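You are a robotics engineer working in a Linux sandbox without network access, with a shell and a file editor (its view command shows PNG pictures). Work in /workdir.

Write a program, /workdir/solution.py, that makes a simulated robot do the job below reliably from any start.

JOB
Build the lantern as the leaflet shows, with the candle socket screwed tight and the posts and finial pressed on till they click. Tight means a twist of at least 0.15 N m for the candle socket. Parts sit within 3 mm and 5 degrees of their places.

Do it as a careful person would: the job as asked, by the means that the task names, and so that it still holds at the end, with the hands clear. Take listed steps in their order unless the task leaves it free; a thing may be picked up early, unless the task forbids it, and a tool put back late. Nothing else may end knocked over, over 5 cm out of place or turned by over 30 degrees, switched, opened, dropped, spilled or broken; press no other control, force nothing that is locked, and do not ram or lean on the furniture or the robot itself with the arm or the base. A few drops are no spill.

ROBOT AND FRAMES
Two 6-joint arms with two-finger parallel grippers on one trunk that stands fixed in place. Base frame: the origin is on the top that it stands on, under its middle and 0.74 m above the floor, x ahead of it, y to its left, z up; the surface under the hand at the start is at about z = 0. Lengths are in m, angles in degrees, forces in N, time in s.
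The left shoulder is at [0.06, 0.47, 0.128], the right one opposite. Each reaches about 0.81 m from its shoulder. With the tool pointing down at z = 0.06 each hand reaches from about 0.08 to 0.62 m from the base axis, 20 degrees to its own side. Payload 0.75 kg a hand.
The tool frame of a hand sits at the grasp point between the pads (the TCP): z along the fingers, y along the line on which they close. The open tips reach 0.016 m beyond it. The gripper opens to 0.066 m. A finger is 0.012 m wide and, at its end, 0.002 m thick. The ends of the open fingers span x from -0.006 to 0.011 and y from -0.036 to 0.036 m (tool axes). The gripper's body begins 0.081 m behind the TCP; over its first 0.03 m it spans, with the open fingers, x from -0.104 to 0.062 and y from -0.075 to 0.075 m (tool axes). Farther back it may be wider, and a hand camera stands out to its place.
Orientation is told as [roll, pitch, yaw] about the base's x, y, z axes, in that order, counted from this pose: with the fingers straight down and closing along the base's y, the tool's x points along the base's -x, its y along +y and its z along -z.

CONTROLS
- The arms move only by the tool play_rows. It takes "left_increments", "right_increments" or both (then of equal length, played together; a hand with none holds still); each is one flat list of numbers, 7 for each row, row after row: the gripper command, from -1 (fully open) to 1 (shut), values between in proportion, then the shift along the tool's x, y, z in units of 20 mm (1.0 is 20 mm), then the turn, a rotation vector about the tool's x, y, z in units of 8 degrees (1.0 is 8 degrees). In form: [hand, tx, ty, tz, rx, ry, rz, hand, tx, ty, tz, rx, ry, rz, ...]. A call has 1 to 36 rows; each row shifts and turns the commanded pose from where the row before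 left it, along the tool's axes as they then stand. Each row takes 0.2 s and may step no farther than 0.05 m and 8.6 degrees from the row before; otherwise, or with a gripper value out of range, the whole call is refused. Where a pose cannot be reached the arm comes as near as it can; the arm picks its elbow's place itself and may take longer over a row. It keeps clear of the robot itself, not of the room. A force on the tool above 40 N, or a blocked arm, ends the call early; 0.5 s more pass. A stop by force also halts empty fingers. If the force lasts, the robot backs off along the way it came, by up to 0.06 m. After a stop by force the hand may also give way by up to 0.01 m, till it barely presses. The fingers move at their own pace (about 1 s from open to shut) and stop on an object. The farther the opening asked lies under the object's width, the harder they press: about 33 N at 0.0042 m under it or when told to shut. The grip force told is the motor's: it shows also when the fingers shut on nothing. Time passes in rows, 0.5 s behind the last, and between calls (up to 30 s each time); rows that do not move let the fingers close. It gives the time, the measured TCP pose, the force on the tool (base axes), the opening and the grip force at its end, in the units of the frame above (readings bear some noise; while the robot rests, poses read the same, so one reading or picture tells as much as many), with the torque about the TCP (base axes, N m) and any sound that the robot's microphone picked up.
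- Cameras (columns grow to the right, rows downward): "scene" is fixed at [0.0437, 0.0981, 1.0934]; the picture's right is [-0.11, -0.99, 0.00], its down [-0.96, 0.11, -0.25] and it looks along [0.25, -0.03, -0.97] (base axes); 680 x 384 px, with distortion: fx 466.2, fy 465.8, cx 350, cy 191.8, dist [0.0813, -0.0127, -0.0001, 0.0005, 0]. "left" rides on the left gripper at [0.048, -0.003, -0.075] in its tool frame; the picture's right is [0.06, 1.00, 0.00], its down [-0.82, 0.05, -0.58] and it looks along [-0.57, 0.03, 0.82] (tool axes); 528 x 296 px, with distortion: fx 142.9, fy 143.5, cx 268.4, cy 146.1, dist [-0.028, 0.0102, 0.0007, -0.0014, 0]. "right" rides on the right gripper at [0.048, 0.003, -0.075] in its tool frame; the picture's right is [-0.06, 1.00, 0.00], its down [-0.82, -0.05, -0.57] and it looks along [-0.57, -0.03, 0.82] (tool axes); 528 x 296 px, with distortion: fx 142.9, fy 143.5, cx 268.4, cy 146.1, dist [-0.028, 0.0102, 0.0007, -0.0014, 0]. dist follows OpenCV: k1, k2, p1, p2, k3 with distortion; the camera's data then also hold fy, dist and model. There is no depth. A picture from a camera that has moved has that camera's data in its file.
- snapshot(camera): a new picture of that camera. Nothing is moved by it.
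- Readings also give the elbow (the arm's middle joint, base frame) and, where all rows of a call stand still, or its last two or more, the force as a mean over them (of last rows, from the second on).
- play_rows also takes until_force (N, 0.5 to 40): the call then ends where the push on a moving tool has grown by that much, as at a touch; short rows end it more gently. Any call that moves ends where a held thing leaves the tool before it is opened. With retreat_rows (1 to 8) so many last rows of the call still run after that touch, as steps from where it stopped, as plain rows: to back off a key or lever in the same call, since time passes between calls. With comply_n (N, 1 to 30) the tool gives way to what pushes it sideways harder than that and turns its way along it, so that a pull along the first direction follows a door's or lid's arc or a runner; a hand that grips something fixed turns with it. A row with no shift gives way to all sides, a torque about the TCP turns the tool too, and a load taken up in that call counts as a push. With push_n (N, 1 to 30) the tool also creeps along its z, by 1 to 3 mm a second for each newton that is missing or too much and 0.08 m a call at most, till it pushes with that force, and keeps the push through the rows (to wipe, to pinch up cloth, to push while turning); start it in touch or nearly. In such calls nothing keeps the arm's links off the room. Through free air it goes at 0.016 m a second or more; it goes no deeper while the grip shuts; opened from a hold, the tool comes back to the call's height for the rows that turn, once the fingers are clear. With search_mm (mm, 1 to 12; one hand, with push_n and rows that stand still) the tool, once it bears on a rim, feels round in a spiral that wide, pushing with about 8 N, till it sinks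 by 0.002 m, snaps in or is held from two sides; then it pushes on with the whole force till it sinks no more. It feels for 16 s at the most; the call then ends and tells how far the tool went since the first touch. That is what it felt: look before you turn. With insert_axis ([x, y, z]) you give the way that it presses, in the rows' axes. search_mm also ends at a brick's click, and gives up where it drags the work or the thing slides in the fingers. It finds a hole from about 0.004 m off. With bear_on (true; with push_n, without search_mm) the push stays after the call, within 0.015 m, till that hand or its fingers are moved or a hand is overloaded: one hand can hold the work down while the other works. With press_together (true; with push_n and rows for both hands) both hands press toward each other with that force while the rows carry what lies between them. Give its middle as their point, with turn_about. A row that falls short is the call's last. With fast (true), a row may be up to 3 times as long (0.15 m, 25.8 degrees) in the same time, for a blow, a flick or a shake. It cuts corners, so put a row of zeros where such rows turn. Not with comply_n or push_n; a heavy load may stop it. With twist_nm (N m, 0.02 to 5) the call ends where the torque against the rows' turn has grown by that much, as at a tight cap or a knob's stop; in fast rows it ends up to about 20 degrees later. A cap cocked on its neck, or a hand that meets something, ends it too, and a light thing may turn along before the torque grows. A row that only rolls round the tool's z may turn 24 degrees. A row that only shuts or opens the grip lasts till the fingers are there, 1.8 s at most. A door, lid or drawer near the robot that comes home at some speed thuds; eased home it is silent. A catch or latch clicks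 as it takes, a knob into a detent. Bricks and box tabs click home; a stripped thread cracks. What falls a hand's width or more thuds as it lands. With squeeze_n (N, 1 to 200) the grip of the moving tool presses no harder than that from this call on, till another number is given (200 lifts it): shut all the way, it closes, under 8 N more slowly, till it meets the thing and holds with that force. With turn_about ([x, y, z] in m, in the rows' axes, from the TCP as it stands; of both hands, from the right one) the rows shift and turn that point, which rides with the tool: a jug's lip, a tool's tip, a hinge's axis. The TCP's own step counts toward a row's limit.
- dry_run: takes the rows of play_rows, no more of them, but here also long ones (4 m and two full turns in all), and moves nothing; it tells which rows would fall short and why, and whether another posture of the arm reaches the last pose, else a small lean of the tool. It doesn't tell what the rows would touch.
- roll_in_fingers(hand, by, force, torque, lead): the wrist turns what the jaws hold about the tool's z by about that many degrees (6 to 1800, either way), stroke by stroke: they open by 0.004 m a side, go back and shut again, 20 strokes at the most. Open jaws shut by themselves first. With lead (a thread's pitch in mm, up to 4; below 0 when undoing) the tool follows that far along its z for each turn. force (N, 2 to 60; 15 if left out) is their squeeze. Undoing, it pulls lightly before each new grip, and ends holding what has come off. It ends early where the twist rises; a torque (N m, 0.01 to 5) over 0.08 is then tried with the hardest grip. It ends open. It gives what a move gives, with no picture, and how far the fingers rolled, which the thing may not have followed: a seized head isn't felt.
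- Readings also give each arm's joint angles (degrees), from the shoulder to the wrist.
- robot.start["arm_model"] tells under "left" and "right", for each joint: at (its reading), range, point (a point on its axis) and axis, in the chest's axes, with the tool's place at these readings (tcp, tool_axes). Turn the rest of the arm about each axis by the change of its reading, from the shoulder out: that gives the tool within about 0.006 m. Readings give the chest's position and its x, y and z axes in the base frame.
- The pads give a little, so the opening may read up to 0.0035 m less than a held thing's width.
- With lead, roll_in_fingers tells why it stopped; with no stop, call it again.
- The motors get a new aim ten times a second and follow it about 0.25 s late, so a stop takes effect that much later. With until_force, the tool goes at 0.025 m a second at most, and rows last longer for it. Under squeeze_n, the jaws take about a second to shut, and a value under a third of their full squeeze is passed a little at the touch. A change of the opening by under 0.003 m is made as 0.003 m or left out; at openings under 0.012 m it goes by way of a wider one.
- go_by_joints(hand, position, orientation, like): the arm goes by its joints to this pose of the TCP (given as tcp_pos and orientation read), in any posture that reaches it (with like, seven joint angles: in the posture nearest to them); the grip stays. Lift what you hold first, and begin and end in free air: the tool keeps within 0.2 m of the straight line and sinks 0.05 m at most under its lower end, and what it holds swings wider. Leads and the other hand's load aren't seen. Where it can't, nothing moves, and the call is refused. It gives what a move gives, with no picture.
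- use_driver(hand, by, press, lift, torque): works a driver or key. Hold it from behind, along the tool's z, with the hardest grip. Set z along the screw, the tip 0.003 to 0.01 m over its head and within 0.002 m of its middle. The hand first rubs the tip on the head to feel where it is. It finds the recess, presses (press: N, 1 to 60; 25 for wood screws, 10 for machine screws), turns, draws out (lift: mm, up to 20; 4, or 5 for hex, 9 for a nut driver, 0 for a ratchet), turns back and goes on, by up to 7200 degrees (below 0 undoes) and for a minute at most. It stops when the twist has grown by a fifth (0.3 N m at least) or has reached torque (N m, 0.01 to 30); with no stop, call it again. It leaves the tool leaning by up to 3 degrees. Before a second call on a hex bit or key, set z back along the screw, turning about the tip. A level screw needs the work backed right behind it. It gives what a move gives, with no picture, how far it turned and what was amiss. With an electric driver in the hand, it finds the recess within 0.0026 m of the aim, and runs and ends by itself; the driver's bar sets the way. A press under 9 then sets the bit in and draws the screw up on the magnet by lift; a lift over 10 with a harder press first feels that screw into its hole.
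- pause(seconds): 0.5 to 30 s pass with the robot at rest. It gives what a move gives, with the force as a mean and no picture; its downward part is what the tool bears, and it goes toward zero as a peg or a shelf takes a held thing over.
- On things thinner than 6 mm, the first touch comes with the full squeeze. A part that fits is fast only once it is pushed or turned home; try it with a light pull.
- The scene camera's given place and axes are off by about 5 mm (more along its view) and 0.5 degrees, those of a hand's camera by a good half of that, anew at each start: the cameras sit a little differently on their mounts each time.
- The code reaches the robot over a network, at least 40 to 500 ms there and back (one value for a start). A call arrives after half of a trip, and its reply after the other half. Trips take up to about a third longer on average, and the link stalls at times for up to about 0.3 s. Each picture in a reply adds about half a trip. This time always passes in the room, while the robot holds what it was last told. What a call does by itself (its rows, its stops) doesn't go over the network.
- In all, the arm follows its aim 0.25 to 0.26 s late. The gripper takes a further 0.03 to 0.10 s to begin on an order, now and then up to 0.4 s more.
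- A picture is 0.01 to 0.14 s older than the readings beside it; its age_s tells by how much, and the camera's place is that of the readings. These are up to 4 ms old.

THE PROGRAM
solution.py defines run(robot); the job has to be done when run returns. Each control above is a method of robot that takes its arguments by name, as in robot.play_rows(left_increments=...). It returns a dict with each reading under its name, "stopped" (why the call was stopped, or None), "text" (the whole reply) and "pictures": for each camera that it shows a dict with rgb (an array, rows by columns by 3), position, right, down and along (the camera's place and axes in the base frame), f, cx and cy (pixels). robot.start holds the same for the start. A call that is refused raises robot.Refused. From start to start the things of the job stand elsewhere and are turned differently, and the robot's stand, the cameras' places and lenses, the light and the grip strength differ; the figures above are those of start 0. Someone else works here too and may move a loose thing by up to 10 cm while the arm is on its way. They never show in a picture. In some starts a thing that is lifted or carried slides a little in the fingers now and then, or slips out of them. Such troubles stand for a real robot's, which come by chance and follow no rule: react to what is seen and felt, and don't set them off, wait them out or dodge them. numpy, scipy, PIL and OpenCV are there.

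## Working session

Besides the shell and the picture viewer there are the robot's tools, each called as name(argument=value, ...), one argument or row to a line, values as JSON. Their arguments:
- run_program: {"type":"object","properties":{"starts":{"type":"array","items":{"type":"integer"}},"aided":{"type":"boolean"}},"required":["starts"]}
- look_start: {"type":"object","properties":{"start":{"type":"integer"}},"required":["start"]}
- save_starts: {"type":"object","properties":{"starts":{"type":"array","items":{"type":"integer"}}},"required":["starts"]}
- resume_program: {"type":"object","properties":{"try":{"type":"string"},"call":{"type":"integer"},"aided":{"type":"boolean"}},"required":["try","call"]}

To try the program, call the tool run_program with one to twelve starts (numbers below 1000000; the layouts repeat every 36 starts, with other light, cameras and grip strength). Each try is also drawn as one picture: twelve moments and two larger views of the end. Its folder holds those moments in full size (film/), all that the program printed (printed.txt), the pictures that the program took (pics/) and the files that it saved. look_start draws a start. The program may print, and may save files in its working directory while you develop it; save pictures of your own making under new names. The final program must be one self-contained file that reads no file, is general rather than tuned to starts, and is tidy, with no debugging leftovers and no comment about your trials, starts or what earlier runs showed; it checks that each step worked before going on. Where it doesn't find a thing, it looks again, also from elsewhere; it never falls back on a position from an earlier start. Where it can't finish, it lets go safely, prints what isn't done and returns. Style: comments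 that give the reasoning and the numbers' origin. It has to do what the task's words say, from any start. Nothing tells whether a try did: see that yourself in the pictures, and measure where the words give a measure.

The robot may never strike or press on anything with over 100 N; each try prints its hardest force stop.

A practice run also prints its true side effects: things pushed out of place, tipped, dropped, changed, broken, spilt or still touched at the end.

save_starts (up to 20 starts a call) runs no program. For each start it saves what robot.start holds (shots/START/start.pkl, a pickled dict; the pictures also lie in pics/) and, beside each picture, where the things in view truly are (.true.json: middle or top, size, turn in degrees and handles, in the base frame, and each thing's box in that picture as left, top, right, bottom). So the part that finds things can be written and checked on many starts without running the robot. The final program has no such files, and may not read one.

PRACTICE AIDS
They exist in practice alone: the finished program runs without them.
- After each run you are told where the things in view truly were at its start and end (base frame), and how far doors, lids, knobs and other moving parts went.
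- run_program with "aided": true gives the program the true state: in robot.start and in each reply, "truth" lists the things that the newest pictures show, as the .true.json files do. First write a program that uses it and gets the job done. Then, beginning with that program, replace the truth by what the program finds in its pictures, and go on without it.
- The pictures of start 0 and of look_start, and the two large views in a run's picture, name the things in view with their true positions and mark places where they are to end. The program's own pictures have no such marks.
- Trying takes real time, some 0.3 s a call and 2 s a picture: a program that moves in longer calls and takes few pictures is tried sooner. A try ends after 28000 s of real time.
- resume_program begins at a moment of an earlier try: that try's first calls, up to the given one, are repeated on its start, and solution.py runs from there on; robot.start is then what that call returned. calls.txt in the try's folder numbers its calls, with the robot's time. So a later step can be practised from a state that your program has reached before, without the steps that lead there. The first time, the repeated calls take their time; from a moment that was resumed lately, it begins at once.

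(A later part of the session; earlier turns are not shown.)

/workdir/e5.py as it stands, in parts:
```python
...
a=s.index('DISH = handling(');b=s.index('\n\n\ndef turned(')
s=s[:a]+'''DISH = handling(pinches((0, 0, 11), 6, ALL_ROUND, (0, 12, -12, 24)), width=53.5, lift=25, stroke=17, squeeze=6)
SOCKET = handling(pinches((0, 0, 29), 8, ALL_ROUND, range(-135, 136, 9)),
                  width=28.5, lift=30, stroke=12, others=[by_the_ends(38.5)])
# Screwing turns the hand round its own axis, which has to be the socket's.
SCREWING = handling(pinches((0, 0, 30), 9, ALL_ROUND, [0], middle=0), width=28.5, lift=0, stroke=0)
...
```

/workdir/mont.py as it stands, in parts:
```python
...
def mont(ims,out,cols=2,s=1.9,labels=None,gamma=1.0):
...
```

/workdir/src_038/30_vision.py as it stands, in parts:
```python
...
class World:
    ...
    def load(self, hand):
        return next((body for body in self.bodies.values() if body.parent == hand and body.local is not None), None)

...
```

run_program(
  starts=[402,403,404,405,406,407,408,409,410,411,412,413],
  aided=false,
)

```text
start 402: the program ran to its end; ended at 1099 s after 501 calls; force stops 0; side effects: none; picture: runs/038_start402/film.png
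truly, at the start (base frame, m): lantern base middle [0.337, 0.153, 0.026], turned 93.0 degrees; drip dish middle [0.365, 0.291, 0.006], turned -8.0 degrees; lantern candle middle [0.155, 0.171, 0.031], turned -89.0 degrees; blue pane middle [0.153, -0.029, 0.072], turned -81.0 degrees; yellow pane middle [0.242, -0.015, 0.072], turned -81.0 degrees; red pane middle [0.198, -0.022, 0.072], turned -81.0 degrees; green pane middle [0.106, -0.037, 0.072], turned -81.0 degrees; top frame middle [0.456, -0.283, 0.007], turned -162.0 degrees; tin roof middle [0.184, -0.271, 0.04], turned -123.0 degrees; candle socket middle [0.199, 0.087, 0.015], turned -75.0 degrees; grooved post middle [0.257, 0.524, 0.088], turned -95.0 degrees; grooved post middle [0.252, 0.468, 0.088], turned -95.0 degrees; grooved post middle [0.247, 0.412, 0.088], turned -95.0 degrees; grooved post middle [0.242, 0.357, 0.088], turned -95.0 degrees; roof finial middle [0.211, 0.23, 0.013], turned -71.0 degrees; tack tin middle [0.64, -0.35, 0.146], turned -90.0 degrees
truly, at the end (base frame, m): lantern base middle [0.334, 0.154, 0.026], turned 93.0 degrees; yellow pane middle [0.338, 0.099, 0.1], turned 3.0 degrees; red pane middle [0.279, 0.15, 0.1], turned -87.0 degrees; top frame middle [0.335, 0.153, 0.173], turned -177.0 degrees; tin roof middle [0.335, 0.152, 0.209], turned 3.0 degrees; grooved post middle [0.276, 0.206, 0.1], turned -177.0 degrees; grooved post middle [0.392, 0.102, 0.1], turned -177.0 degrees; grooved post middle [0.282, 0.096, 0.1], turned -177.0 degrees; roof finial middle [0.335, 0.152, 0.254], turned 105.0 degrees; post holder middle [0.248, 0.441, 0.012], turned -95.0 degrees; tack tin middle [0.64, -0.35, 0.146], turned -90.0 degrees; glue tin middle [0.64, 0.63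, 0.159], turned -90.0 degrees
Done: finding the parts
Done: the drip dish
Done: the socket, screwed tight
Done: the candle
Done: the first post
Done: the second post
Done: the third post
Done: the fourth post
Done: the green and blue panes
Done: the red and yellow panes
Done: the top frame
  a move was cut short: stopped in row 6 (right hand): the held thing left the tool; the commanded pose is now the measured one
Done: the roof
Done: the finial
The lantern is built.

start 403: the program ran to its end; ended at 1239 s after 516 calls; force stops 0; side effects: none; picture: runs/038_start403/film.png
truly, at the start (base frame, m): lantern base middle [0.122, 0.179, 0.026], turned 118.0 degrees; drip dish middle [0.262, 0.605, 0.006], turned 75.0 degrees; lantern candle middle [0.103, 0.331, 0.031], turned -4.0 degrees; blue pane middle [0.156, -0.094, 0.072], turned -91.0 degrees; yellow pane middle [0.246, -0.096, 0.072], turned -91.0 degrees; red pane middle [0.201, -0.095, 0.072], turned -91.0 degrees; green pane middle [0.108, -0.094, 0.072], turned -91.0 degrees; top frame middle [0.387, -0.238, 0.007], turned -88.0 degrees; tin roof middle [0.14, -0.287, 0.04], turned 49.0 degrees; candle socket middle [0.37, 0.303, 0.015], turned 48.0 degrees; grooved post middle [0.295, 0.454, 0.088], turned -90.0 degrees; grooved post middle [0.295, 0.398, 0.088], turned -90.0 degrees; grooved post middle [0.295, 0.342, 0.088], turned -90.0 degrees; grooved post middle [0.295, 0.286, 0.088], turned -90.0 degrees; roof finial middle [0.407, 0.414, 0.013], turned -111.0 degrees; tack tin middle [0.59, -0.4, 0.146], turned -90.0 degrees
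truly, at the end (base frame, m): lantern base middle [0.121, 0.181, 0.026], turned 117.0 degrees; red pane middle [0.073, 0.155, 0.1], turned -63.0 degrees; top frame middle [0.12, 0.181, 0.173], turned -63.0 degrees; tin roof middle [0.12, 0.18, 0.209], turned -63.0 degrees; grooved post middle [0.047, 0.204, 0.1], turned -153.0 degrees; grooved post middle [0.097, 0.107, 0.1], turned -153.0 degrees; roof finial middle [0.12, 0.18, 0.254], turned 54.0 degrees; glue tin middle [0.59, 0.58, 0.159], turned -90.0 degrees; tack tin middle [0.59, -0.4, 0.146], turned -90.0 degrees; post holder middle [0.294, 0.37, 0.012], turned -90.0 degrees
Done: finding the parts
Done: the drip dish
  the socket is not where it was
Done: the socket, screwed tight
Done: the candle
Done: the first post
Done: the second post
Done: the third post
Done: the fourth post
Done: the green and blue panes
  the red pane is not where it was
Done: the red and yellow panes
Done: the top frame
Done: the roof
Done: the finial
The lantern is built.

start 404: the program ran to its end; ended at 1002 s after 518 calls; force stops 0; side effects: none; picture: runs/038_start404/film.png
truly, at the start (base frame, m): lantern base middle [0.207, 0.091, 0.026], turned 103.0 degrees; drip dish middle [0.455, 0.366, 0.006], turned -17.0 degrees; lantern candle middle [0.228, 0.223, 0.031], turned -176.0 degrees; blue pane middle [0.32, -0.131, 0.072], turned -105.0 degrees; yellow pane middle [0.407, -0.154, 0.072], turned -105.0 degrees; red pane middle [0.363, -0.142, 0.072], turned -105.0 degrees; green pane middle [0.273, -0.118, 0.072], turned -105.0 degrees; top frame middle [0.442, -0.394, 0.007], turned -81.0 degrees; tin roof middle [0.161, -0.308, 0.04], turned 64.0 degrees; candle socket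 middle [0.423, 0.206, 0.015], turned 62.0 degrees; grooved post middle [0.336, 0.428, 0.088], turned -92.0 degrees; grooved post middle [0.334, 0.372, 0.088], turned -92.0 degrees; grooved post middle [0.332, 0.316, 0.088], turned -92.0 degrees; grooved post middle [0.33, 0.26, 0.088], turned -92.0 degrees; roof finial middle [0.189, 0.281, 0.013], turned -108.0 degrees; pane holder middle [0.34, -0.136, 0.017], turned -105.0 degrees
truly, at the end (base frame, m): lantern base middle [0.206, 0.092, 0.026], turned 103.0 degrees; yellow pane middle [0.219, 0.039, 0.1], turned -168.0 degrees; top frame middle [0.207, 0.093, 0.173], turned -77.0 degrees; tin roof middle [0.207, 0.092, 0.209], turned 13.0 degrees; grooved post middle [0.272, 0.05, 0.1], turned -167.0 degrees; grooved post middle [0.165, 0.026, 0.1], turned -167.0 degrees; grooved post middle [0.141, 0.133, 0.1], turned -168.0 degrees; roof finial middle [0.207, 0.092, 0.254], turned 128.0 degrees; tack tin middle [0.64, -0.45, 0.146], turned -90.0 degrees; post holder middle [0.33, 0.345, 0.012], turned -92.0 degrees; pane holder middle [0.34, -0.136, 0.017], turned -105.0 degrees
Done: finding the parts
  the dish is not between the fingers, which shut to 1 mm
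Done: the drip dish
Done: the socket, screwed tight
Done: the candle
Done: the first post
Done: the second post
Done: the third post
Done: the fourth post
Done: the green and blue panes
Done: the red and yellow panes
  the frame has slid in the fingers
  the frame can no longer be placed with that grip
Done: the top frame
Done: the roof
Done: the finial
The lantern is built.

start 405: the program ran to its end; ended at 1064 s after 489 calls; force stops 0; side effects: none; picture: runs/038_start405/film.png
truly, at the start (base frame, m): lantern base middle [0.245, 0.059, 0.026], turned -98.0 degrees; drip dish middle [0.095, 0.099, 0.006], turned 51.0 degrees; lantern candle middle [0.445, 0.12, 0.031], turned -107.0 degrees; blue pane middle [0.259, -0.105, 0.072], turned -90.0 degrees; yellow pane middle [0.349, -0.105, 0.072], turned -90.0 degrees; red pane middle [0.304, -0.105, 0.072], turned -90.0 degrees; green pane middle [0.211, -0.105, 0.072], turned -90.0 degrees; top frame middle [0.407, -0.338, 0.007], turned 36.0 degrees; tin roof middle [0.087, -0.189, 0.04], turned 171.0 degrees; candle socket middle [0.186, 0.309, 0.015], turned -165.0 degrees; grooved post middle [0.405, 0.355, 0.088], turned -90.0 degrees; grooved post middle [0.405, 0.299, 0.088], turned -90.0 degrees; grooved post middle [0.405, 0.243, 0.088], turned -90.0 degrees; grooved post middle [0.405, 0.187, 0.088], turned -90.0 degrees; roof finial middle [0.229, 0.24, 0.013], turned 12.0 degrees; pane holder middle [0.28, -0.105, 0.017], turned -90.0 degrees
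truly, at the end (base frame, m): lantern base middle [0.245, 0.059, 0.026], turned -98.0 degrees; yellow pane middle [0.237, 0.004, 0.1], turned -9.0 degrees; red pane middle [0.191, 0.068, 0.1], turned -99.0 degrees; top frame middle [0.245, 0.058, 0.173], turned 172.0 degrees; tin roof middle [0.245, 0.058, 0.209], turned 171.0 degrees; grooved post middle [0.291, -0.004, 0.1], turned 173.0 degrees; grooved post middle [0.182, 0.013, 0.1], turned 173.0 degrees; grooved post middle [0.198, 0.121, 0.1], turned 172.0 degrees; roof finial middle [0.245, 0.058, 0.254], turned -152.0 degrees; tack tin middle [0.64, -0.45, 0.146], turned -90.0 degrees
Done: finding the parts
  a move was cut short: stopped in row 8 (left hand): the held thing left the tool; the commanded pose is now the measured one
Done: the drip dish
Done: the socket, screwed tight
Done: the candle
Done: the first post
Done: the second post
Done: the third post
Done: the fourth post
Done: the green and blue panes
Done: the red and yellow panes
Done: the top frame
Done: the roof
  the finial is not where it was
Done: the finial
The lantern is built.

start 406: the program ran to its end; ended at 1044 s after 473 calls; force stops 0; side effects: none; picture: runs/038_start406/film.png
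truly, at the start (base frame, m): lantern base middle [0.153, 0.23, 0.026], turned 53.0 degrees; drip dish middle [0.23, 0.459, 0.006], turned 144.0 degrees; lantern candle middle [0.476, 0.239, 0.031], turned -47.0 degrees; blue pane middle [0.197, 0.015, 0.072], turned -77.0 degrees; yellow pane middle [0.285, 0.035, 0.072], turned -77.0 degrees; red pane middle [0.241, 0.025, 0.072], turned -77.0 degrees; green pane middle [0.15, 0.004, 0.072], turned -77.0 degrees; top frame middle [0.426, -0.022, 0.007], turned -99.0 degrees; tin roof middle [0.118, -0.204, 0.04], turned -174.0 degrees; candle socket middle [0.466, 0.317, 0.015], turned 162.0 degrees; grooved post middle [0.325, 0.546, 0.088], turned -92.0 degrees; grooved post middle [0.323, 0.49, 0.088], turned -92.0 degrees; grooved post middle [0.321, 0.434, 0.088], turned -92.0 degrees; grooved post middle [0.319, 0.379, 0.088], turned -92.0 degrees; roof finial middle [0.49, 0.478, 0.013], turned -134.0 degrees; tack tin middle [0.64, -0.35, 0.146], turned -90.0 degrees
truly, at the end (base frame, m): lantern base middle [0.152, 0.233, 0.026], turned 52.0 degrees; yellow pane middle [0.118, 0.189, 0.1], turned -38.0 degrees; top frame middle [0.152, 0.231, 0.173], turned -128.0 degrees; tin roof middle [0.152, 0.231, 0.209], turned -128.0 degrees; grooved post middle [0.162, 0.155, 0.1], turned -128.0 degrees; grooved post middle [0.075, 0.223, 0.1], turned 142.0 degrees; roof finial middle [0.152, 0.231, 0.254], turned 105.0 degrees; post holder middle [0.32, 0.463, 0.012], turned -92.0 degrees; tack tin middle [0.64, -0.35, 0.146], turned -90.0 degrees
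Done: finding the parts
Done: the drip dish
Done: the socket, screwed tight
Done: the candle
Done: the first post
Done: the second post
Done: the third post
Done: the fourth post
Done: the green and blue panes
Done: the red and yellow panes
Done: the top frame
Done: the roof
Done: the finial
The lantern is built.

start 407: the program ran to its end; ended at 1132 s after 451 calls; force stops 0; side effects: none; picture: runs/038_start407/film.png
truly, at the start (base frame, m): lantern base middle [0.179, 0.058, 0.026], turned 4.0 degrees; drip dish middle [0.377, 0.516, 0.006], turned 171.0 degrees; lantern candle middle [0.394, 0.022, 0.031], turned -50.0 degrees; blue pane middle [0.142, -0.099, 0.072], turned -89.0 degrees; yellow pane middle [0.232, -0.098, 0.072], turned -89.0 degrees; red pane middle [0.187, -0.098, 0.072], turned -89.0 degrees; green pane middle [0.094, -0.1, 0.072], turned -89.0 degrees; top frame middle [0.41, -0.382, 0.007], turned 83.0 degrees; tin roof middle [0.213, -0.269, 0.04], turned 13.0 degrees; candle socket middle [0.319, -0.076, 0.015], turned -100.0 degrees; grooved post middle [0.299, 0.398, 0.088], turned -98.0 degrees; grooved post middle [0.291, 0.343, 0.088], turned -98.0 degrees; grooved post middle [0.283, 0.287, 0.088], turned -98.0 degrees; grooved post middle [0.275, 0.232, 0.088], turned -98.0 degrees; roof finial middle [0.13, 0.197, 0.013], turned 157.0 degrees; pane holder middle [0.163, -0.099, 0.017], turned -89.0 degrees
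truly, at the end (base frame, m): lantern base middle [0.178, 0.058, 0.026], turned 4.0 degrees; yellow pane middle [0.183, 0.003, 0.1], turned -176.0 degrees; red pane middle [0.123, 0.053, 0.1], turned -86.0 degrees; green pane middle [0.174, 0.113, 0.1], turned 4.0 degrees; top frame middle [0.179, 0.058, 0.173], turned -176.0 degrees; tin roof middle [0.18, 0.057, 0.209], turned 4.0 degrees; grooved post middle [0.237, 0.007, 0.1], turned -176.0 degrees; grooved post middle [0.127, -0.001, 0.1], turned -176.0 degrees; grooved post middle [0.229, 0.116, 0.1], turned -176.0 degrees; grooved post middle [0.119, 0.109, 0.1], turned -176.0 degrees; roof finial middle [0.18, 0.057, 0.254], turned 168.0 degrees; tack tin middle [0.64, -0.45, 0.146], turned -90.0 degrees; post holder middle [0.284, 0.317, 0.012], turned -98.0 degrees
Done: finding the parts
Done: the drip dish
Done: the socket, screwed tight
Done: the candle
Done: the first post
Done: the second post
Done: the third post
Done: the fourth post
Done: the green and blue panes
Done: the red and yellow panes
Done: the top frame
Done: the roof
Done: the finial
The lantern is built.

start 408: the program ran to its end; ended at 1141 s after 520 calls; force stops 0; side effects: none; picture: runs/038_start408/film.png
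truly, at the start (base frame, m): lantern base middle [0.295, 0.062, 0.026], turned 5.0 degrees; drip dish middle [0.142, -0.018, 0.006], turned 100.0 degrees; lantern candle middle [0.379, 0.338, 0.031], turned -30.0 degrees; blue pane middle [0.254, -0.134, 0.072], turned -90.0 degrees; yellow pane middle [0.344, -0.134, 0.072], turned -90.0 degrees; red pane middle [0.299, -0.134, 0.072], turned -90.0 degrees; green pane middle [0.206, -0.134, 0.072], turned -90.0 degrees; top frame middle [0.456, -0.177, 0.007], turned 179.0 degrees; tin roof middle [0.194, -0.271, 0.04], turned -95.0 degrees; candle socket middle [0.427, -0.037, 0.015], turned 158.0 degrees; grooved post middle [0.257, 0.409, 0.088], turned -91.0 degrees; grooved post middle [0.256, 0.353, 0.088], turned -91.0 degrees; grooved post middle [0.255, 0.297, 0.088], turned -91.0 degrees; grooved post middle [0.254, 0.241, 0.088], turned -91.0 degrees; roof finial middle [0.43, 0.097, 0.013], turned -26.0 degrees; pane holder middle [0.275, -0.134, 0.017], turned -90.0 degrees
truly, at the end (base frame, m): lantern base middle [0.294, 0.062, 0.026], turned 5.0 degrees; drip dish middle [0.294, 0.061, 0.042], turned -162.0 degrees; lantern candle middle [0.294, 0.062, 0.087], turned -63.0 degrees; blue pane middle [0.349, 0.066, 0.1], turned -86.0 degrees; yellow pane middle [0.343, -0.067, 0.069], turned -90.0 degrees; red pane middle [0.239, 0.059, 0.1], turned -86.0 degrees; green pane middle [0.29, 0.117, 0.1], turned 5.0 degrees; top frame middle [0.456, -0.177, 0.007], turned 179.0 degrees; tin roof middle [0.194, -0.271, 0.04], turned -95.0 degrees; candle socket middle [0.294, 0.062, 0.057], turned 41.0 degrees; grooved post middle [0.353, 0.012, 0.1], turned -175.0 degrees; grooved post middle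 [0.243, 0.003, 0.1], turned -175.0 degrees; grooved post middle [0.344, 0.121, 0.1], turned -175.0 degrees; grooved post middle [0.235, 0.113, 0.1], turned -85.0 degrees; roof finial middle [0.43, 0.097, 0.013], turned -26.0 degrees; post holder middle [0.255, 0.326, 0.012], turned -91.0 degrees
Done: finding the parts
Done: the drip dish
Done: the socket, screwed tight
Done: the candle
Done: the first post
Done: the second post
Done: the third post
Done: the fourth post
Done: the green and blue panes
  the rack is not where it was
  the yellow pane lies otherwise than it seemed
  the base is not where it was
  the yellow pane does not go into its place
  the yellow pane is not between the fingers, which shut to 0 mm
  the yellow pane is nowhere to be seen
  the yellow pane is nowhere to be seen
Not done: the red and yellow panes; the top frame; the roof; the finial

start 409: the program ran to its end; ended at 1108 s after 493 calls; force stops 0; side effects: none; picture: runs/038_start409/film.png
truly, at the start (base frame, m): lantern base middle [0.309, 0.018, 0.026], turned 15.0 degrees; drip dish middle [0.059, 0.132, 0.006], turned -10.0 degrees; lantern candle middle [0.162, 0.022, 0.031], turned -99.0 degrees; blue pane middle [0.273, -0.157, 0.072], turned -93.0 degrees; yellow pane middle [0.363, -0.161, 0.072], turned -93.0 degrees; red pane middle [0.318, -0.159, 0.072], turned -93.0 degrees; green pane middle [0.225, -0.155, 0.072], turned -93.0 degrees; top frame middle [0.382, -0.398, 0.007], turned -16.0 degrees; tin roof middle [0.087, -0.268, 0.04], turned -126.0 degrees; candle socket middle [0.373, 0.286, 0.015], turned 37.0 degrees; grooved post middle [0.296, 0.341, 0.088], turned -104.0 degrees; grooved post middle [0.282, 0.286, 0.088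], turned -104.0 degrees; grooved post middle [0.269, 0.232, 0.088], turned -104.0 degrees; grooved post middle [0.256, 0.178, 0.088], turned -104.0 degrees; roof finial middle [0.371, 0.383, 0.013], turned 59.0 degrees; pane holder middle [0.294, -0.158, 0.017], turned -93.0 degrees
truly, at the end (base frame, m): lantern base middle [0.308, 0.02, 0.026], turned 14.0 degrees; blue pane middle [0.321, -0.034, 0.1], turned -166.0 degrees; yellow pane middle [0.254, 0.008, 0.1], turned -76.0 degrees; top frame middle [0.309, 0.02, 0.173], turned 104.0 degrees; tin roof middle [0.309, 0.021, 0.209], turned -76.0 degrees; grooved post middle [0.375, -0.02, 0.1], turned -166.0 degrees; grooved post middle [0.268, -0.047, 0.1], turned -166.0 degrees; grooved post middle [0.241, 0.06, 0.1], turned -165.0 degrees; roof finial middle [0.309, 0.021, 0.254], turned 95.0 degrees; glue tin middle [0.59, 0.48, 0.159], turned -90.0 degrees; tack tin middle [0.59, -0.5, 0.146], turned -90.0 degrees; beeswax tin middle [0.59, 0.61, 0.139], turned -90.0 degrees; pane holder middle [0.293, -0.158, 0.017], turned -93.0 degrees
Done: finding the parts
Done: the drip dish
Done: the socket, screwed tight
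Done: the candle
Done: the first post
Done: the second post
Done: the third post
Done: the fourth post
Done: the green and blue panes
Done: the red and yellow panes
Done: the top frame
Done: the roof
Done: the finial
The lantern is built.

start 410: the program ran to its end; ended at 1122 s after 485 calls; force stops 0; side effects: none; picture: runs/038_start410/film.png
truly, at the start (base frame, m): lantern base middle [0.224, 0.061, 0.026], turned 81.0 degrees; drip dish middle [0.18, 0.28, 0.006], turned -154.0 degrees; lantern candle middle [0.323, 0.506, 0.031], turned -72.0 degrees; blue pane middle [0.312, -0.113, 0.072], turned -100.0 degrees; yellow pane middle [0.4, -0.129, 0.072], turned -100.0 degrees; red pane middle [0.356, -0.121, 0.072], turned -100.0 degrees; green pane middle [0.265, -0.104, 0.072], turned -100.0 degrees; top frame middle [0.465, -0.332, 0.007], turned -180.0 degrees; tin roof middle [0.188, -0.296, 0.04], turned 87.0 degrees; candle socket middle [0.373, 0.433, 0.015], turned -139.0 degrees; grooved post middle [0.273, 0.382, 0.088], turned -93.0 degrees; grooved post middle [0.27, 0.326, 0.088], turned -93.0 degrees; grooved post middle [0.267, 0.27, 0.088], turned -93.0 degrees; grooved post middle [0.265, 0.214, 0.088], turned -93.0 degrees; roof finial middle [0.353, 0.209, 0.013], turned -89.0 degrees; pane holder middle [0.332, -0.117, 0.017], turned -100.0 degrees
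truly, at the end (base frame, m): lantern base middle [0.223, 0.062, 0.026], turned 81.0 degrees; red pane middle [0.215, 0.007, 0.1], turned -9.0 degrees; green pane middle [0.169, 0.071, 0.1], turned -99.0 degrees; top frame middle [0.224, 0.061, 0.173], turned -99.0 degrees; tin roof middle [0.223, 0.061, 0.209], turned -9.0 degrees; grooved post middle [0.269, -0.001, 0.1], turned 172.0 degrees; grooved post middle [0.16, 0.016, 0.1], turned 171.0 degrees; grooved post middle [0.178, 0.125, 0.1], turned 171.0 degrees; roof finial middle [0.223, 0.061, 0.254], turned 131.0 degrees; post holder middle [0.267, 0.299, 0.012], turned -93.0 degrees; tack tin middle [0.64, -0.45, 0.146], turned -90.0 degrees; glue tin middle [0.64, 0.53, 0.159], turned -90.0 degrees
Done: finding the parts
Done: the drip dish
Done: the socket, screwed tight
Done: the candle
Done: the first post
Done: the second post
Done: the third post
Done: the fourth post
Done: the green and blue panes
Done: the red and yellow panes
Done: the top frame
Done: the roof
Done: the finial
The lantern is built.

start 411: the program ran to its end; ended at 1056 s after 521 calls; force stops 0; side effects: none; picture: runs/038_start411/film.png
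truly, at the start (base frame, m): lantern base middle [0.291, 0.06, 0.026], turned -83.0 degrees; drip dish middle [0.219, 0.241, 0.006], turned -52.0 degrees; lantern candle middle [0.451, 0.236, 0.031], turned 165.0 degrees; blue pane middle [0.236, -0.161, 0.072], turned -71.0 degrees; yellow pane middle [0.321, -0.132, 0.072], turned -71.0 degrees; red pane middle [0.278, -0.147, 0.072], turned -71.0 degrees; green pane middle [0.19, -0.177, 0.072], turned -71.0 degrees; top frame middle [0.477, -0.275, 0.007], turned -102.0 degrees; tin roof middle [0.23, -0.341, 0.04], turned -20.0 degrees; candle socket middle [0.428, 0.169, 0.015], turned 34.0 degrees; grooved post middle [0.315, 0.386, 0.088], turned -80.0 degrees; grooved post middle [0.324, 0.331, 0.088], turned -80.0 degrees; grooved post middle [0.333, 0.276, 0.088], turned -80.0 degrees; grooved post middle [0.343, 0.22, 0.088], turned -80.0 degrees; roof finial middle [0.104, 0.312, 0.013], turned -16.0 degrees; post holder middle [0.329, 0.303, 0.012], turned -80.0 degrees
truly, at the end (base frame, m): lantern base middle [0.288, 0.062, 0.026], turned -83.0 degrees; yellow pane middle [0.295, 0.008, 0.1], turned -173.0 degrees; red pane middle [0.234, 0.057, 0.1], turned -83.0 degrees; green pane middle [0.283, 0.117, 0.1], turned 7.0 degrees; top frame middle [0.289, 0.063, 0.173], turned 7.0 degrees; tin roof middle [0.29, 0.063, 0.209], turned 97.0 degrees; grooved post middle [0.24, 0.001, 0.1], turned -173.0 degrees; grooved post middle [0.227, 0.111, 0.1], turned -173.0 degrees; grooved post middle [0.336, 0.124, 0.1], turned -83.0 degrees; grooved post middle [0.349, 0.014, 0.1], turned -82.0 degrees; roof finial middle [0.29, 0.063, 0.254], turned -173.0 degrees; tack tin middle [0.64, -0.45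, 0.146], turned -90.0 degrees; pane holder middle [0.255, -0.155, 0.017], turned -71.0 degrees; post holder middle [0.327, 0.304, 0.012], turned -80.0 degrees
Done: finding the parts
Done: the drip dish
Done: the socket, screwed tight
Done: the candle
Done: the first post
Done: the second post
Done: the third post
Done: the fourth post
Done: the green and blue panes
  the rack is not where it was
Done: the red and yellow panes
Done: the top frame
Done: the roof
Done: the finial
The lantern is built.

start 412: the program ran to its end; ended at 1097 s after 494 calls; force stops 0; side effects: none; picture: runs/038_start412/film.png
truly, at the start (base frame, m): lantern base middle [0.198, 0.093, 0.026], turned -175.0 degrees; drip dish middle [0.377, 0.162, 0.006], turned 153.0 degrees; lantern candle middle [0.121, 0.216, 0.031], turned 28.0 degrees; blue pane middle [0.35, -0.095, 0.072], turned -93.0 degrees; yellow pane middle [0.44, -0.1, 0.072], turned -93.0 degrees; red pane middle [0.395, -0.097, 0.072], turned -93.0 degrees; green pane middle [0.302, -0.092, 0.072], turned -93.0 degrees; top frame middle [0.472, -0.252, 0.007], turned 95.0 degrees; tin roof middle [0.121, -0.195, 0.04], turned 129.0 degrees; candle socket middle [0.076, 0.269, 0.015], turned 140.0 degrees; grooved post middle [0.231, 0.398, 0.088], turned -71.0 degrees; grooved post middle [0.249, 0.344, 0.088], turned -71.0 degrees; grooved post middle [0.267, 0.291, 0.088], turned -71.0 degrees; grooved post middle [0.285, 0.238, 0.088], turned -71.0 degrees; roof finial middle [0.402, 0.347, 0.013], turned 42.0 degrees; tack tin middle [0.64, -0.45, 0.146], turned -90.0 degrees
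truly, at the end (base frame, m): lantern base middle [0.196, 0.095, 0.026], turned -175.0 degrees; blue pane middle [0.202, 0.039, 0.1], turned 5.0 degrees; yellow pane middle [0.141, 0.09, 0.1], turned -85.0 degrees; top frame middle [0.196, 0.094, 0.173], turned -175.0 degrees; tin roof middle [0.197, 0.093, 0.209], turned 95.0 degrees; grooved post middle [0.137, 0.145, 0.1], turned -175.0 degrees; grooved post middle [0.146, 0.035, 0.1], turned -85.0 degrees; grooved post middle [0.256, 0.045, 0.1], turned -85.0 degrees; roof finial middle [0.197, 0.093, 0.254], turned 94.0 degrees; glue tin middle [0.64, 0.53, 0.159], turned -90.0 degrees; tack tin middle [0.64, -0.45, 0.146], turned -90.0 degrees; beeswax tin middle [0.64, 0.66, 0.139], turned -90.0 degrees; post holder middle [0.257, 0.319, 0.012], turned -71.0 degrees
Done: finding the parts
Done: the drip dish
Done: the socket, screwed tight
Done: the candle
Done: the first post
Done: the second post
Done: the third post
Done: the fourth post
Done: the green and blue panes
Done: the red and yellow panes
Done: the top frame
Done: the roof
Done: the finial
The lantern is built.

start 413: the program ran to its end; ended at 966 s after 457 calls; force stops 0; side effects: none; picture: runs/038_start413/film.png
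truly, at the start (base frame, m): lantern base middle [0.314, 0.074, 0.026], turned 96.0 degrees; drip dish middle [0.461, 0.259, 0.006], turned 34.0 degrees; lantern candle middle [0.118, 0.242, 0.031], turned -67.0 degrees; blue pane middle [0.257, -0.12, 0.072], turned -100.0 degrees; yellow pane middle [0.346, -0.136, 0.072], turned -100.0 degrees; red pane middle [0.302, -0.128, 0.072], turned -100.0 degrees; green pane middle [0.21, -0.112, 0.072], turned -100.0 degrees; top frame middle [0.387, -0.31, 0.007], turned 86.0 degrees; tin roof middle [0.185, -0.278, 0.04], turned 162.0 degrees; candle socket middle [0.125, 0.042, 0.015], turned -176.0 degrees; grooved post middle [0.338, 0.38, 0.088], turned -82.0 degrees; grooved post middle [0.345, 0.324, 0.088], turned -82.0 degrees; grooved post middle [0.353, 0.269, 0.088], turned -82.0 degrees; grooved post middle [0.361, 0.213, 0.088], turned -82.0 degrees; roof finial middle [0.208, 0.306, 0.013], turned 107.0 degrees; pane holder middle [0.278, -0.124, 0.017], turned -100.0 degrees
truly, at the end (base frame, m): lantern base middle [0.313, 0.075, 0.026], turned 96.0 degrees; yellow pane middle [0.319, 0.022, 0.1], turned -174.0 degrees; red pane middle [0.258, 0.071, 0.1], turned -84.0 degrees; top frame middle [0.314, 0.076, 0.173], turned -174.0 degrees; tin roof middle [0.314, 0.076, 0.209], turned -84.0 degrees; grooved post middle [0.373, 0.026, 0.1], turned -174.0 degrees; grooved post middle [0.263, 0.015, 0.1], turned -174.0 degrees; grooved post middle [0.253, 0.125, 0.1], turned -84.0 degrees; roof finial middle [0.314, 0.076, 0.254], turned 138.0 degrees; glue tin middle [0.64, 0.53, 0.159], turned -90.0 degrees; beeswax tin middle [0.64, 0.66, 0.139], turned -90.0 degrees; tack tin middle [0.64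, -0.45, 0.146], turned -90.0 degrees
Done: finding the parts
Done: the drip dish
Done: the socket, screwed tight
Done: the candle
Done: the first post
Done: the second post
Done: the third post
Done: the fourth post
Done: the green and blue panes
Done: the red and yellow panes
Done: the top frame
Done: the roof
Done: the finial
The lantern is built.
```

```bash
cd /workdir; cmp solution.py solution_038.py && echo same build; ls runs | grep 038; ls runs/038_start408 runs/038_start408/film; ls runs/038_start408/pics | wc -l; ls runs/038_start408/pics | tail -5; cat mont.py
```

```text
same build
034_start6038
038_start402
038_start403
038_start404
038_start405
038_start406
038_start407
038_start408
038_start409
038_start410
038_start411
038_start412
038_start413
runs/038_start408:
calls.txt
film
film.png
pics
printed.txt
solution.py

runs/038_start408/film:
00_0s.png
01_79s.png
02_134s.png
03_239s.png
04_380s.png
05_517s.png
06_633s.png
07_742s.png
08_821s.png
09_903s.png
10_1064s.png
11_1141s.png
356
554_scene.png
555_right.json
555_right.png
557_right.json
557_right.png
import sys,cv2,pickle,numpy as np
def mont(ims,out,cols=2,s=1.9,labels=None,gamma=1.0):
    L=[]
    for i,im in enumerate(ims):
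        if gamma!=1: im=(255*(im/255.)**gamma).astype(np.uint8)
        im=cv2.resize(np.ascontiguousarray(im[...,::-1]),None,fx=s,fy=s,interpolation=cv2.INTER_CUBIC)
        if labels is not None: cv2.putText(im,str(labels[i]),(5,18),0,0.6,(255,0,255),2)
        L.append(im)
    H=max(a.shape[0] for a in L);W=max(a.shape[1] for a in L)
    L=[cv2.copyMakeBorder(a,0,H-a.shape[0],0,W-a.shape[1],0) for a in L]
    while len(L)%cols: L.append(np.zeros_like(L[0]))
    cv2.imwrite(out,np.vstack([np.hstack(L[r:r+cols]) for r in range(0,len(L),cols)]))
```

View /workdir/runs/038_start408/film.png

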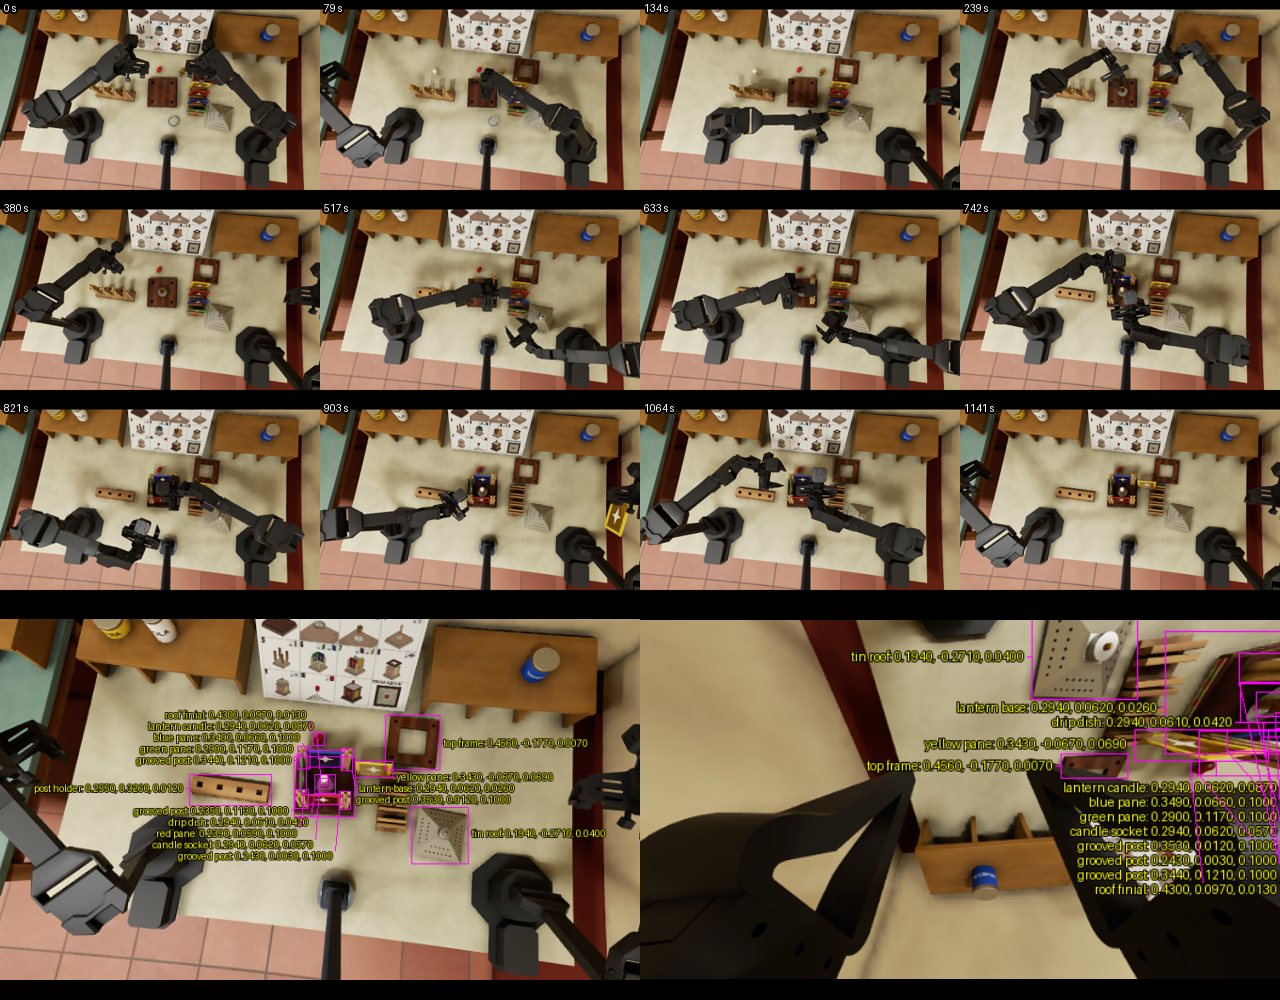

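```bash
cd /workdir; export OMP_NUM_THREADS=1 OPENBLAS_NUM_THREADS=1; cat > ck38.py <<'E'
import glob,json,cv2,numpy as np,sys
from mont import mont
run=sys.argv[1]
B=dict((int(a.split(':')[0]),tuple(map(float,a.split(':')[1].split(',')))) for a in sys.argv[2:])
def proj(j,p):
    R=np.array([j['right'],j['down'],j['along']]);q=R@(np.array(p)-j['position']);return np.array([j['cx']+j['f']*q[0]/q[2],j['cy']+j['f']*q[1]/q[2]])
def crop(f,j,p,h=55):
    im=cv2.imread(f)[...,::-1];c=proj(j,p).astype(int);im=cv2.copyMakeBorder(im,h,h,h,h,0);return im[c[1]:c[1]+2*h,c[0]:c[0]+2*h]
A=[];L=[]
for s,b in B.items():
    d='runs/%s_start%d'%(run,s);S=sorted(glob.glob(d+'/pics/*_scene.png'));js=[json.load(open(f[:-3]+'json')) for f in S]
    # the last scene picture in which the candle's top still shows, and the end
    best=None
    for f,j in zip(S,js):
        im=cv2.imread(f);c=proj(j,(*b,.115)).astype(int);w=im[c[1]-2:c[1]+3,c[0]-2:c[0]+3].reshape(-1,3).astype(float)
        if (w.min(1)>150).sum()>6: best=(f,j)
        if f is S[-3]: break
    A.append(crop(*best,(*b,.1)) if best else np.zeros((110,110,3),np.uint8));L.append('%d %s'%(s,best and best[0][-13:-10]))
    e=sorted(glob.glob(d+'/film/*.png'))[-1];im=cv2.imread(e)
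    if im.shape[1]!=680: cv2.imwrite('/tmp/e.png',cv2.resize(im,(680,384)));e='/tmp/e.png'
    A.append(crop(e,js[-1],(*b,.13)));L.append('%d end'%s)
mont(A,'v/a.png',cols=6,s=2.4,labels=L)
E
python3 ck38.py 038 402:.334,.154 403:.121,.181 404:.206,.092 405:.245,.059 406:.152,.233 407:.178,.058 409:.308,.02 410:.223,.062 411:.288,.062 412:.196,.095 413:.313,.075; tail -n +380 runs/038_start408/calls.txt | awk '{printf "%s:%s:%s ",$1,$2,substr($4,1,4)}' | cut -c1-2500; echo; ls runs/038_start408/pics | grep png | tail -62 | tr '\n' ' '
```

```text
380:885.9:play 381:887.8:play 382:888.1:snap 383:888.4:snap 384:891.8:play 385:892.1:snap 386:897.1:play 387:902.3:play 388:902.5:snap 389:903.3:snap 390:909.0:play 391:910.8:play 392:912.1:play 393:920.7:play 394:922.2:play 395:922.5:snap 396:922.8:snap 397:926.0:play 398:926.2:snap 399:926.6:snap 400:930.0:play 401:931.7:play 402:933.6:play 403:933.9:snap 404:934.2:snap 405:937.5:play 406:940.9:play 407:942.2:play 408:942.5:snap 409:942.9:snap 410:946.2:play 411:946.4:snap 412:946.8:snap 413:950.0:play 414:951.7:play 415:953.4:play 416:954.7:play 417:956.2:play 418:958.2:play 419:959.9:play 420:961.6:play 421:963.4:play 422:964.6:play 423:965.8:play 424:966.0:snap 425:966.4:snap 426:969.6:play 427:969.9:snap 428:970.2:snap 429:973.5:play 430:975.2:play 431:977.0:play 432:978.9:play 433:980.7:play 434:982.6:play 435:984.4:play 436:987.8:play 437:989.2:play 438:989.5:snap 439:989.8:snap 440:993.4:play 441:993.6:snap 442:994.0:snap 443:997.2:play 444:999.0:play 445:1000.9:play 446:1002.6:play 447:1004.6:play 448:1006.3:play 449:1010.0:play 450:1011.4:play 451:1012.5:play 452:1014.4:play 453:1014.9:snap 454:1015.2:snap 455:1018.7:play 456:1020.6:play 457:1020.8:snap 458:1021.2:snap 459:1024.6:play 460:1026.4:play 461:1028.1:play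 462:1029.4:play 463:1030.9:play 464:1032.5:play 465:1034.0:play 466:1035.9:play 467:1036.2:snap 468:1036.5:snap 469:1039.7:play 470:1041.2:play 471:1043.1:play 472:1044.9:play 473:1046.7:play 474:1048.1:play 475:1048.4:snap 476:1048.7:snap 477:1052.2:play 478:1052.4:snap 479:1052.7:snap 480:1056.0:play 481:1058.0:play 482:1059.7:play 483:1061.7:play 484:1063.4:play 485:1063.7:snap 486:1069.2:play 487:1075.7:play 488:1076.0:snap 489:1076.4:snap 490:1079.2:play 491:1079.5:snap 492:1079.9:snap 493:1082.7:play 494:1084.4:play 495:1087.6:play 496:1089.3:play 497:1090.8:play 498:1092.8:play 499:1093.0:snap 500:1095.0:play 501:1096.8:play 502:1097.0:snap 503:1099.2:play 504:1102.2:play 505:1102.4:snap 506:1104.2:play 507:1105.7:play 508:1107.7:play 509:1107.9:snap 510:1116.7:play 511:1117.8:play 512:1123.8:play 513:1124.0:snap 514:1129.2:play 515:1129.4:snap 516:1130.5:snap 517:1131.5:snap 518:1136.7:play 519:1136.9:snap 520:1140.4:play 

372_right.png 379_left.png 380_right.png 384_left.png 386_scene.png 389_right.png 390_scene.png 391_scene.png 395_right.png 398_right.png 401_scene.png 406_left.png 407_right.png 412_left.png 413_right.png 417_left.png 418_right.png 420_scene.png 423_left.png 424_scene.png 430_left.png 431_right.png 433_left.png 434_right.png 438_left.png 439_right.png 443_left.png 444_right.png 446_left.png 447_right.png 460_left.png 461_right.png 463_left.png 464_right.png 474_left.png 475_right.png 477_left.png 478_right.png 490_left.png 491_right.png 494_left.png 495_right.png 504_left.png 505_right.png 512_left.png 513_right.png 515_left.png 516_right.png 523_scene.png 526_left.png 527_right.png 529_left.png 530_right.png 537_scene.png 540_right.png 543_right.png 547_scene.png 551_right.png 553_right.png 554_scene.png 555_right.png 557_right.png 
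```

View /workdir/v/a.png

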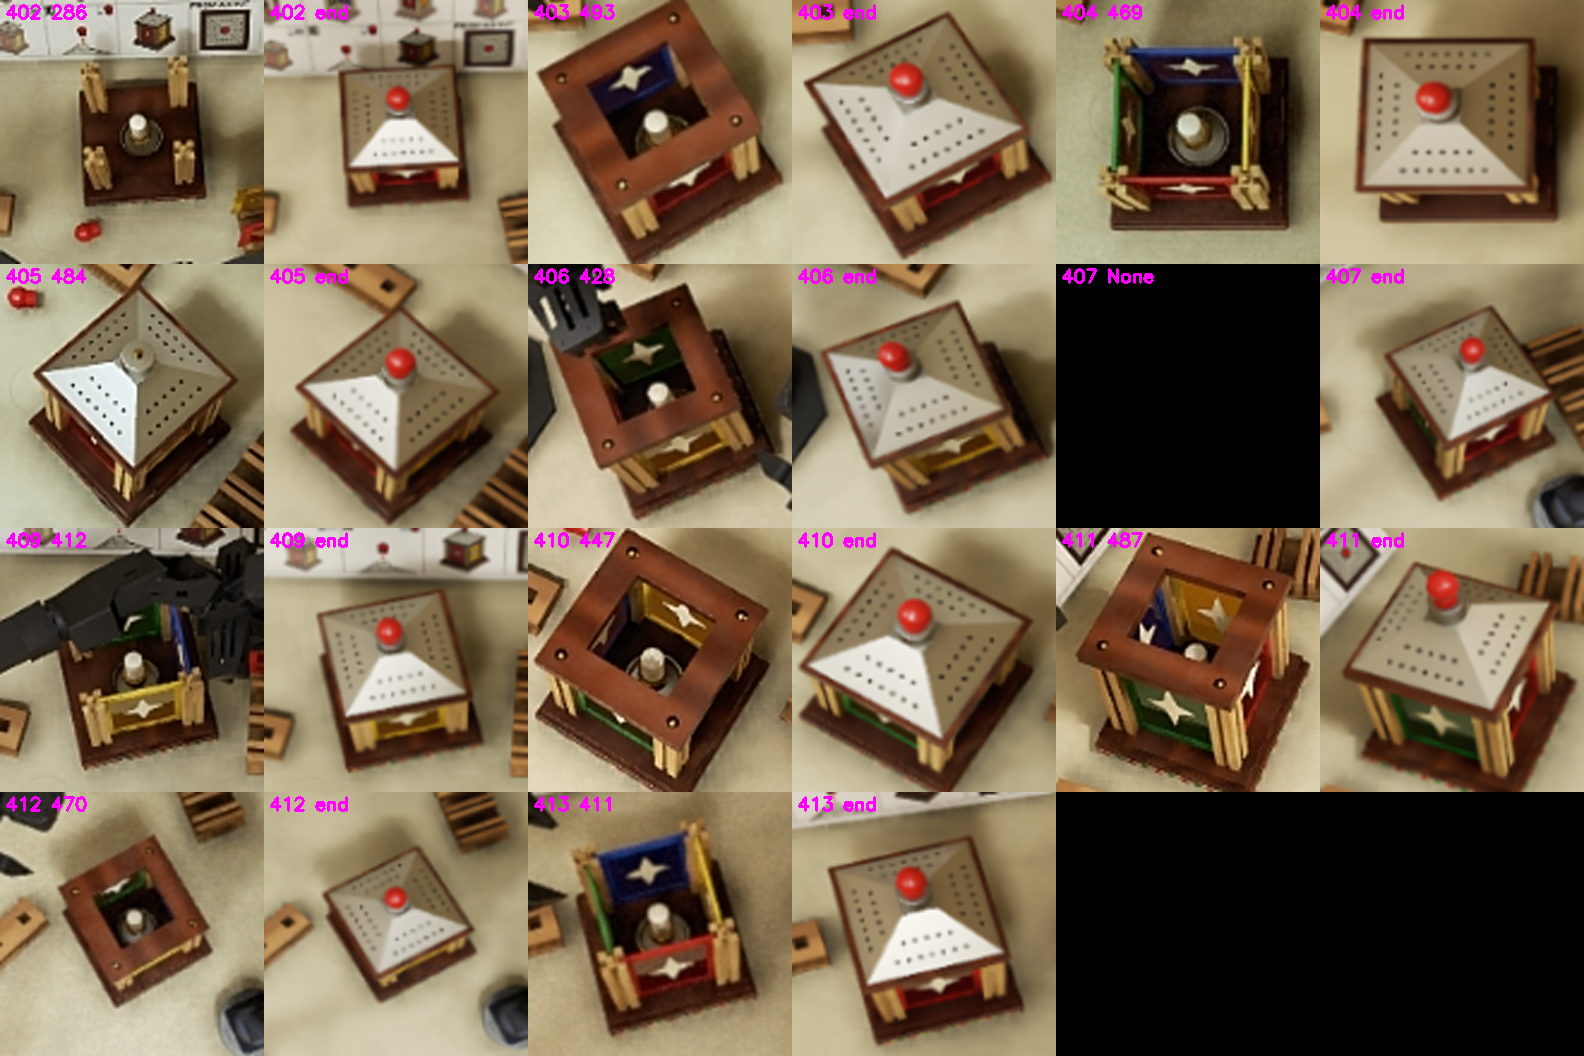

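```bash
cd /workdir; export OMP_NUM_THREADS=1 OPENBLAS_NUM_THREADS=1; cat > ck38b.py <<'E'
import glob,json,cv2,numpy as np,sys
from mont import mont
run=sys.argv[1]
B=dict((int(a.split(':')[0]),tuple(map(float,a.split(':')[1].split(',')))) for a in sys.argv[2:])
def proj(j,p):
    R=np.array([j['right'],j['down'],j['along']]);q=R@(np.array(p)-j['position']);return np.array([j['cx']+j['f']*q[0]/q[2],j['cy']+j['f']*q[1]/q[2]])
A=[];L=[]
for s,b in B.items():
    d='runs/%s_start%d'%(run,s);best=[]
    for f in sorted(glob.glob(d+'/pics/*_scene.png')):
        j=json.load(open(f[:-3]+'json'));h=48;c=proj(j,(*b,.1)).astype(int)
        im=cv2.copyMakeBorder(cv2.imread(f)[...,::-1].copy(),h,h,h,h,0)[c[1]:c[1]+2*h,c[0]:c[0]+2*h]
        H,S,V=np.moveaxis(cv2.cvtColor(np.ascontiguousarray(im),cv2.COLOR_RGB2HSV).astype(int),2,0);k=(S>110)&(V>30)
        n=[(k&(H>40)&(H<85)).sum(),(k&(H>100)&(H<130)).sum(),(k&(S>190)&(V>110)&((H<4)|(H>172))).sum(),(k&(S>185)&(V>110)&(H>18)&(H<30)).sum()]
        best.append((sum(np.sqrt(np.minimum(n,60))),f,im))
    for _,f,im in sorted(sorted(best,key=lambda x:(-round(x[0],1),-int(x[1][-13:-10])))[:2],key=lambda x:x[1]): A.append(im);L.append('%d %s'%(s,f[-13:-10]))
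mont(A,'v/a.png',cols=6,s=2.7,labels=L)
E
python3 ck38b.py 038 402:.334,.154 403:.121,.181 404:.206,.092 405:.245,.059 406:.152,.233 407:.178,.058 409:.308,.02 410:.223,.062 411:.288,.062 412:.196,.095 413:.313,.075
python3 - <<'E'
import cv2,glob
from mont import mont
N='389_right 395_right 398_right 406_left 407_right 412_left 417_left 418_right 430_left 443_left 460_left 490_left 515_left 526_left 529_left'.split()
mont([cv2.imread('runs/038_start408/pics/%s.png'%n)[::-1,::-1,::-1] for n in N],'v/b.png',cols=3,s=1,labels=N)
E
```

```text
(no output)
```

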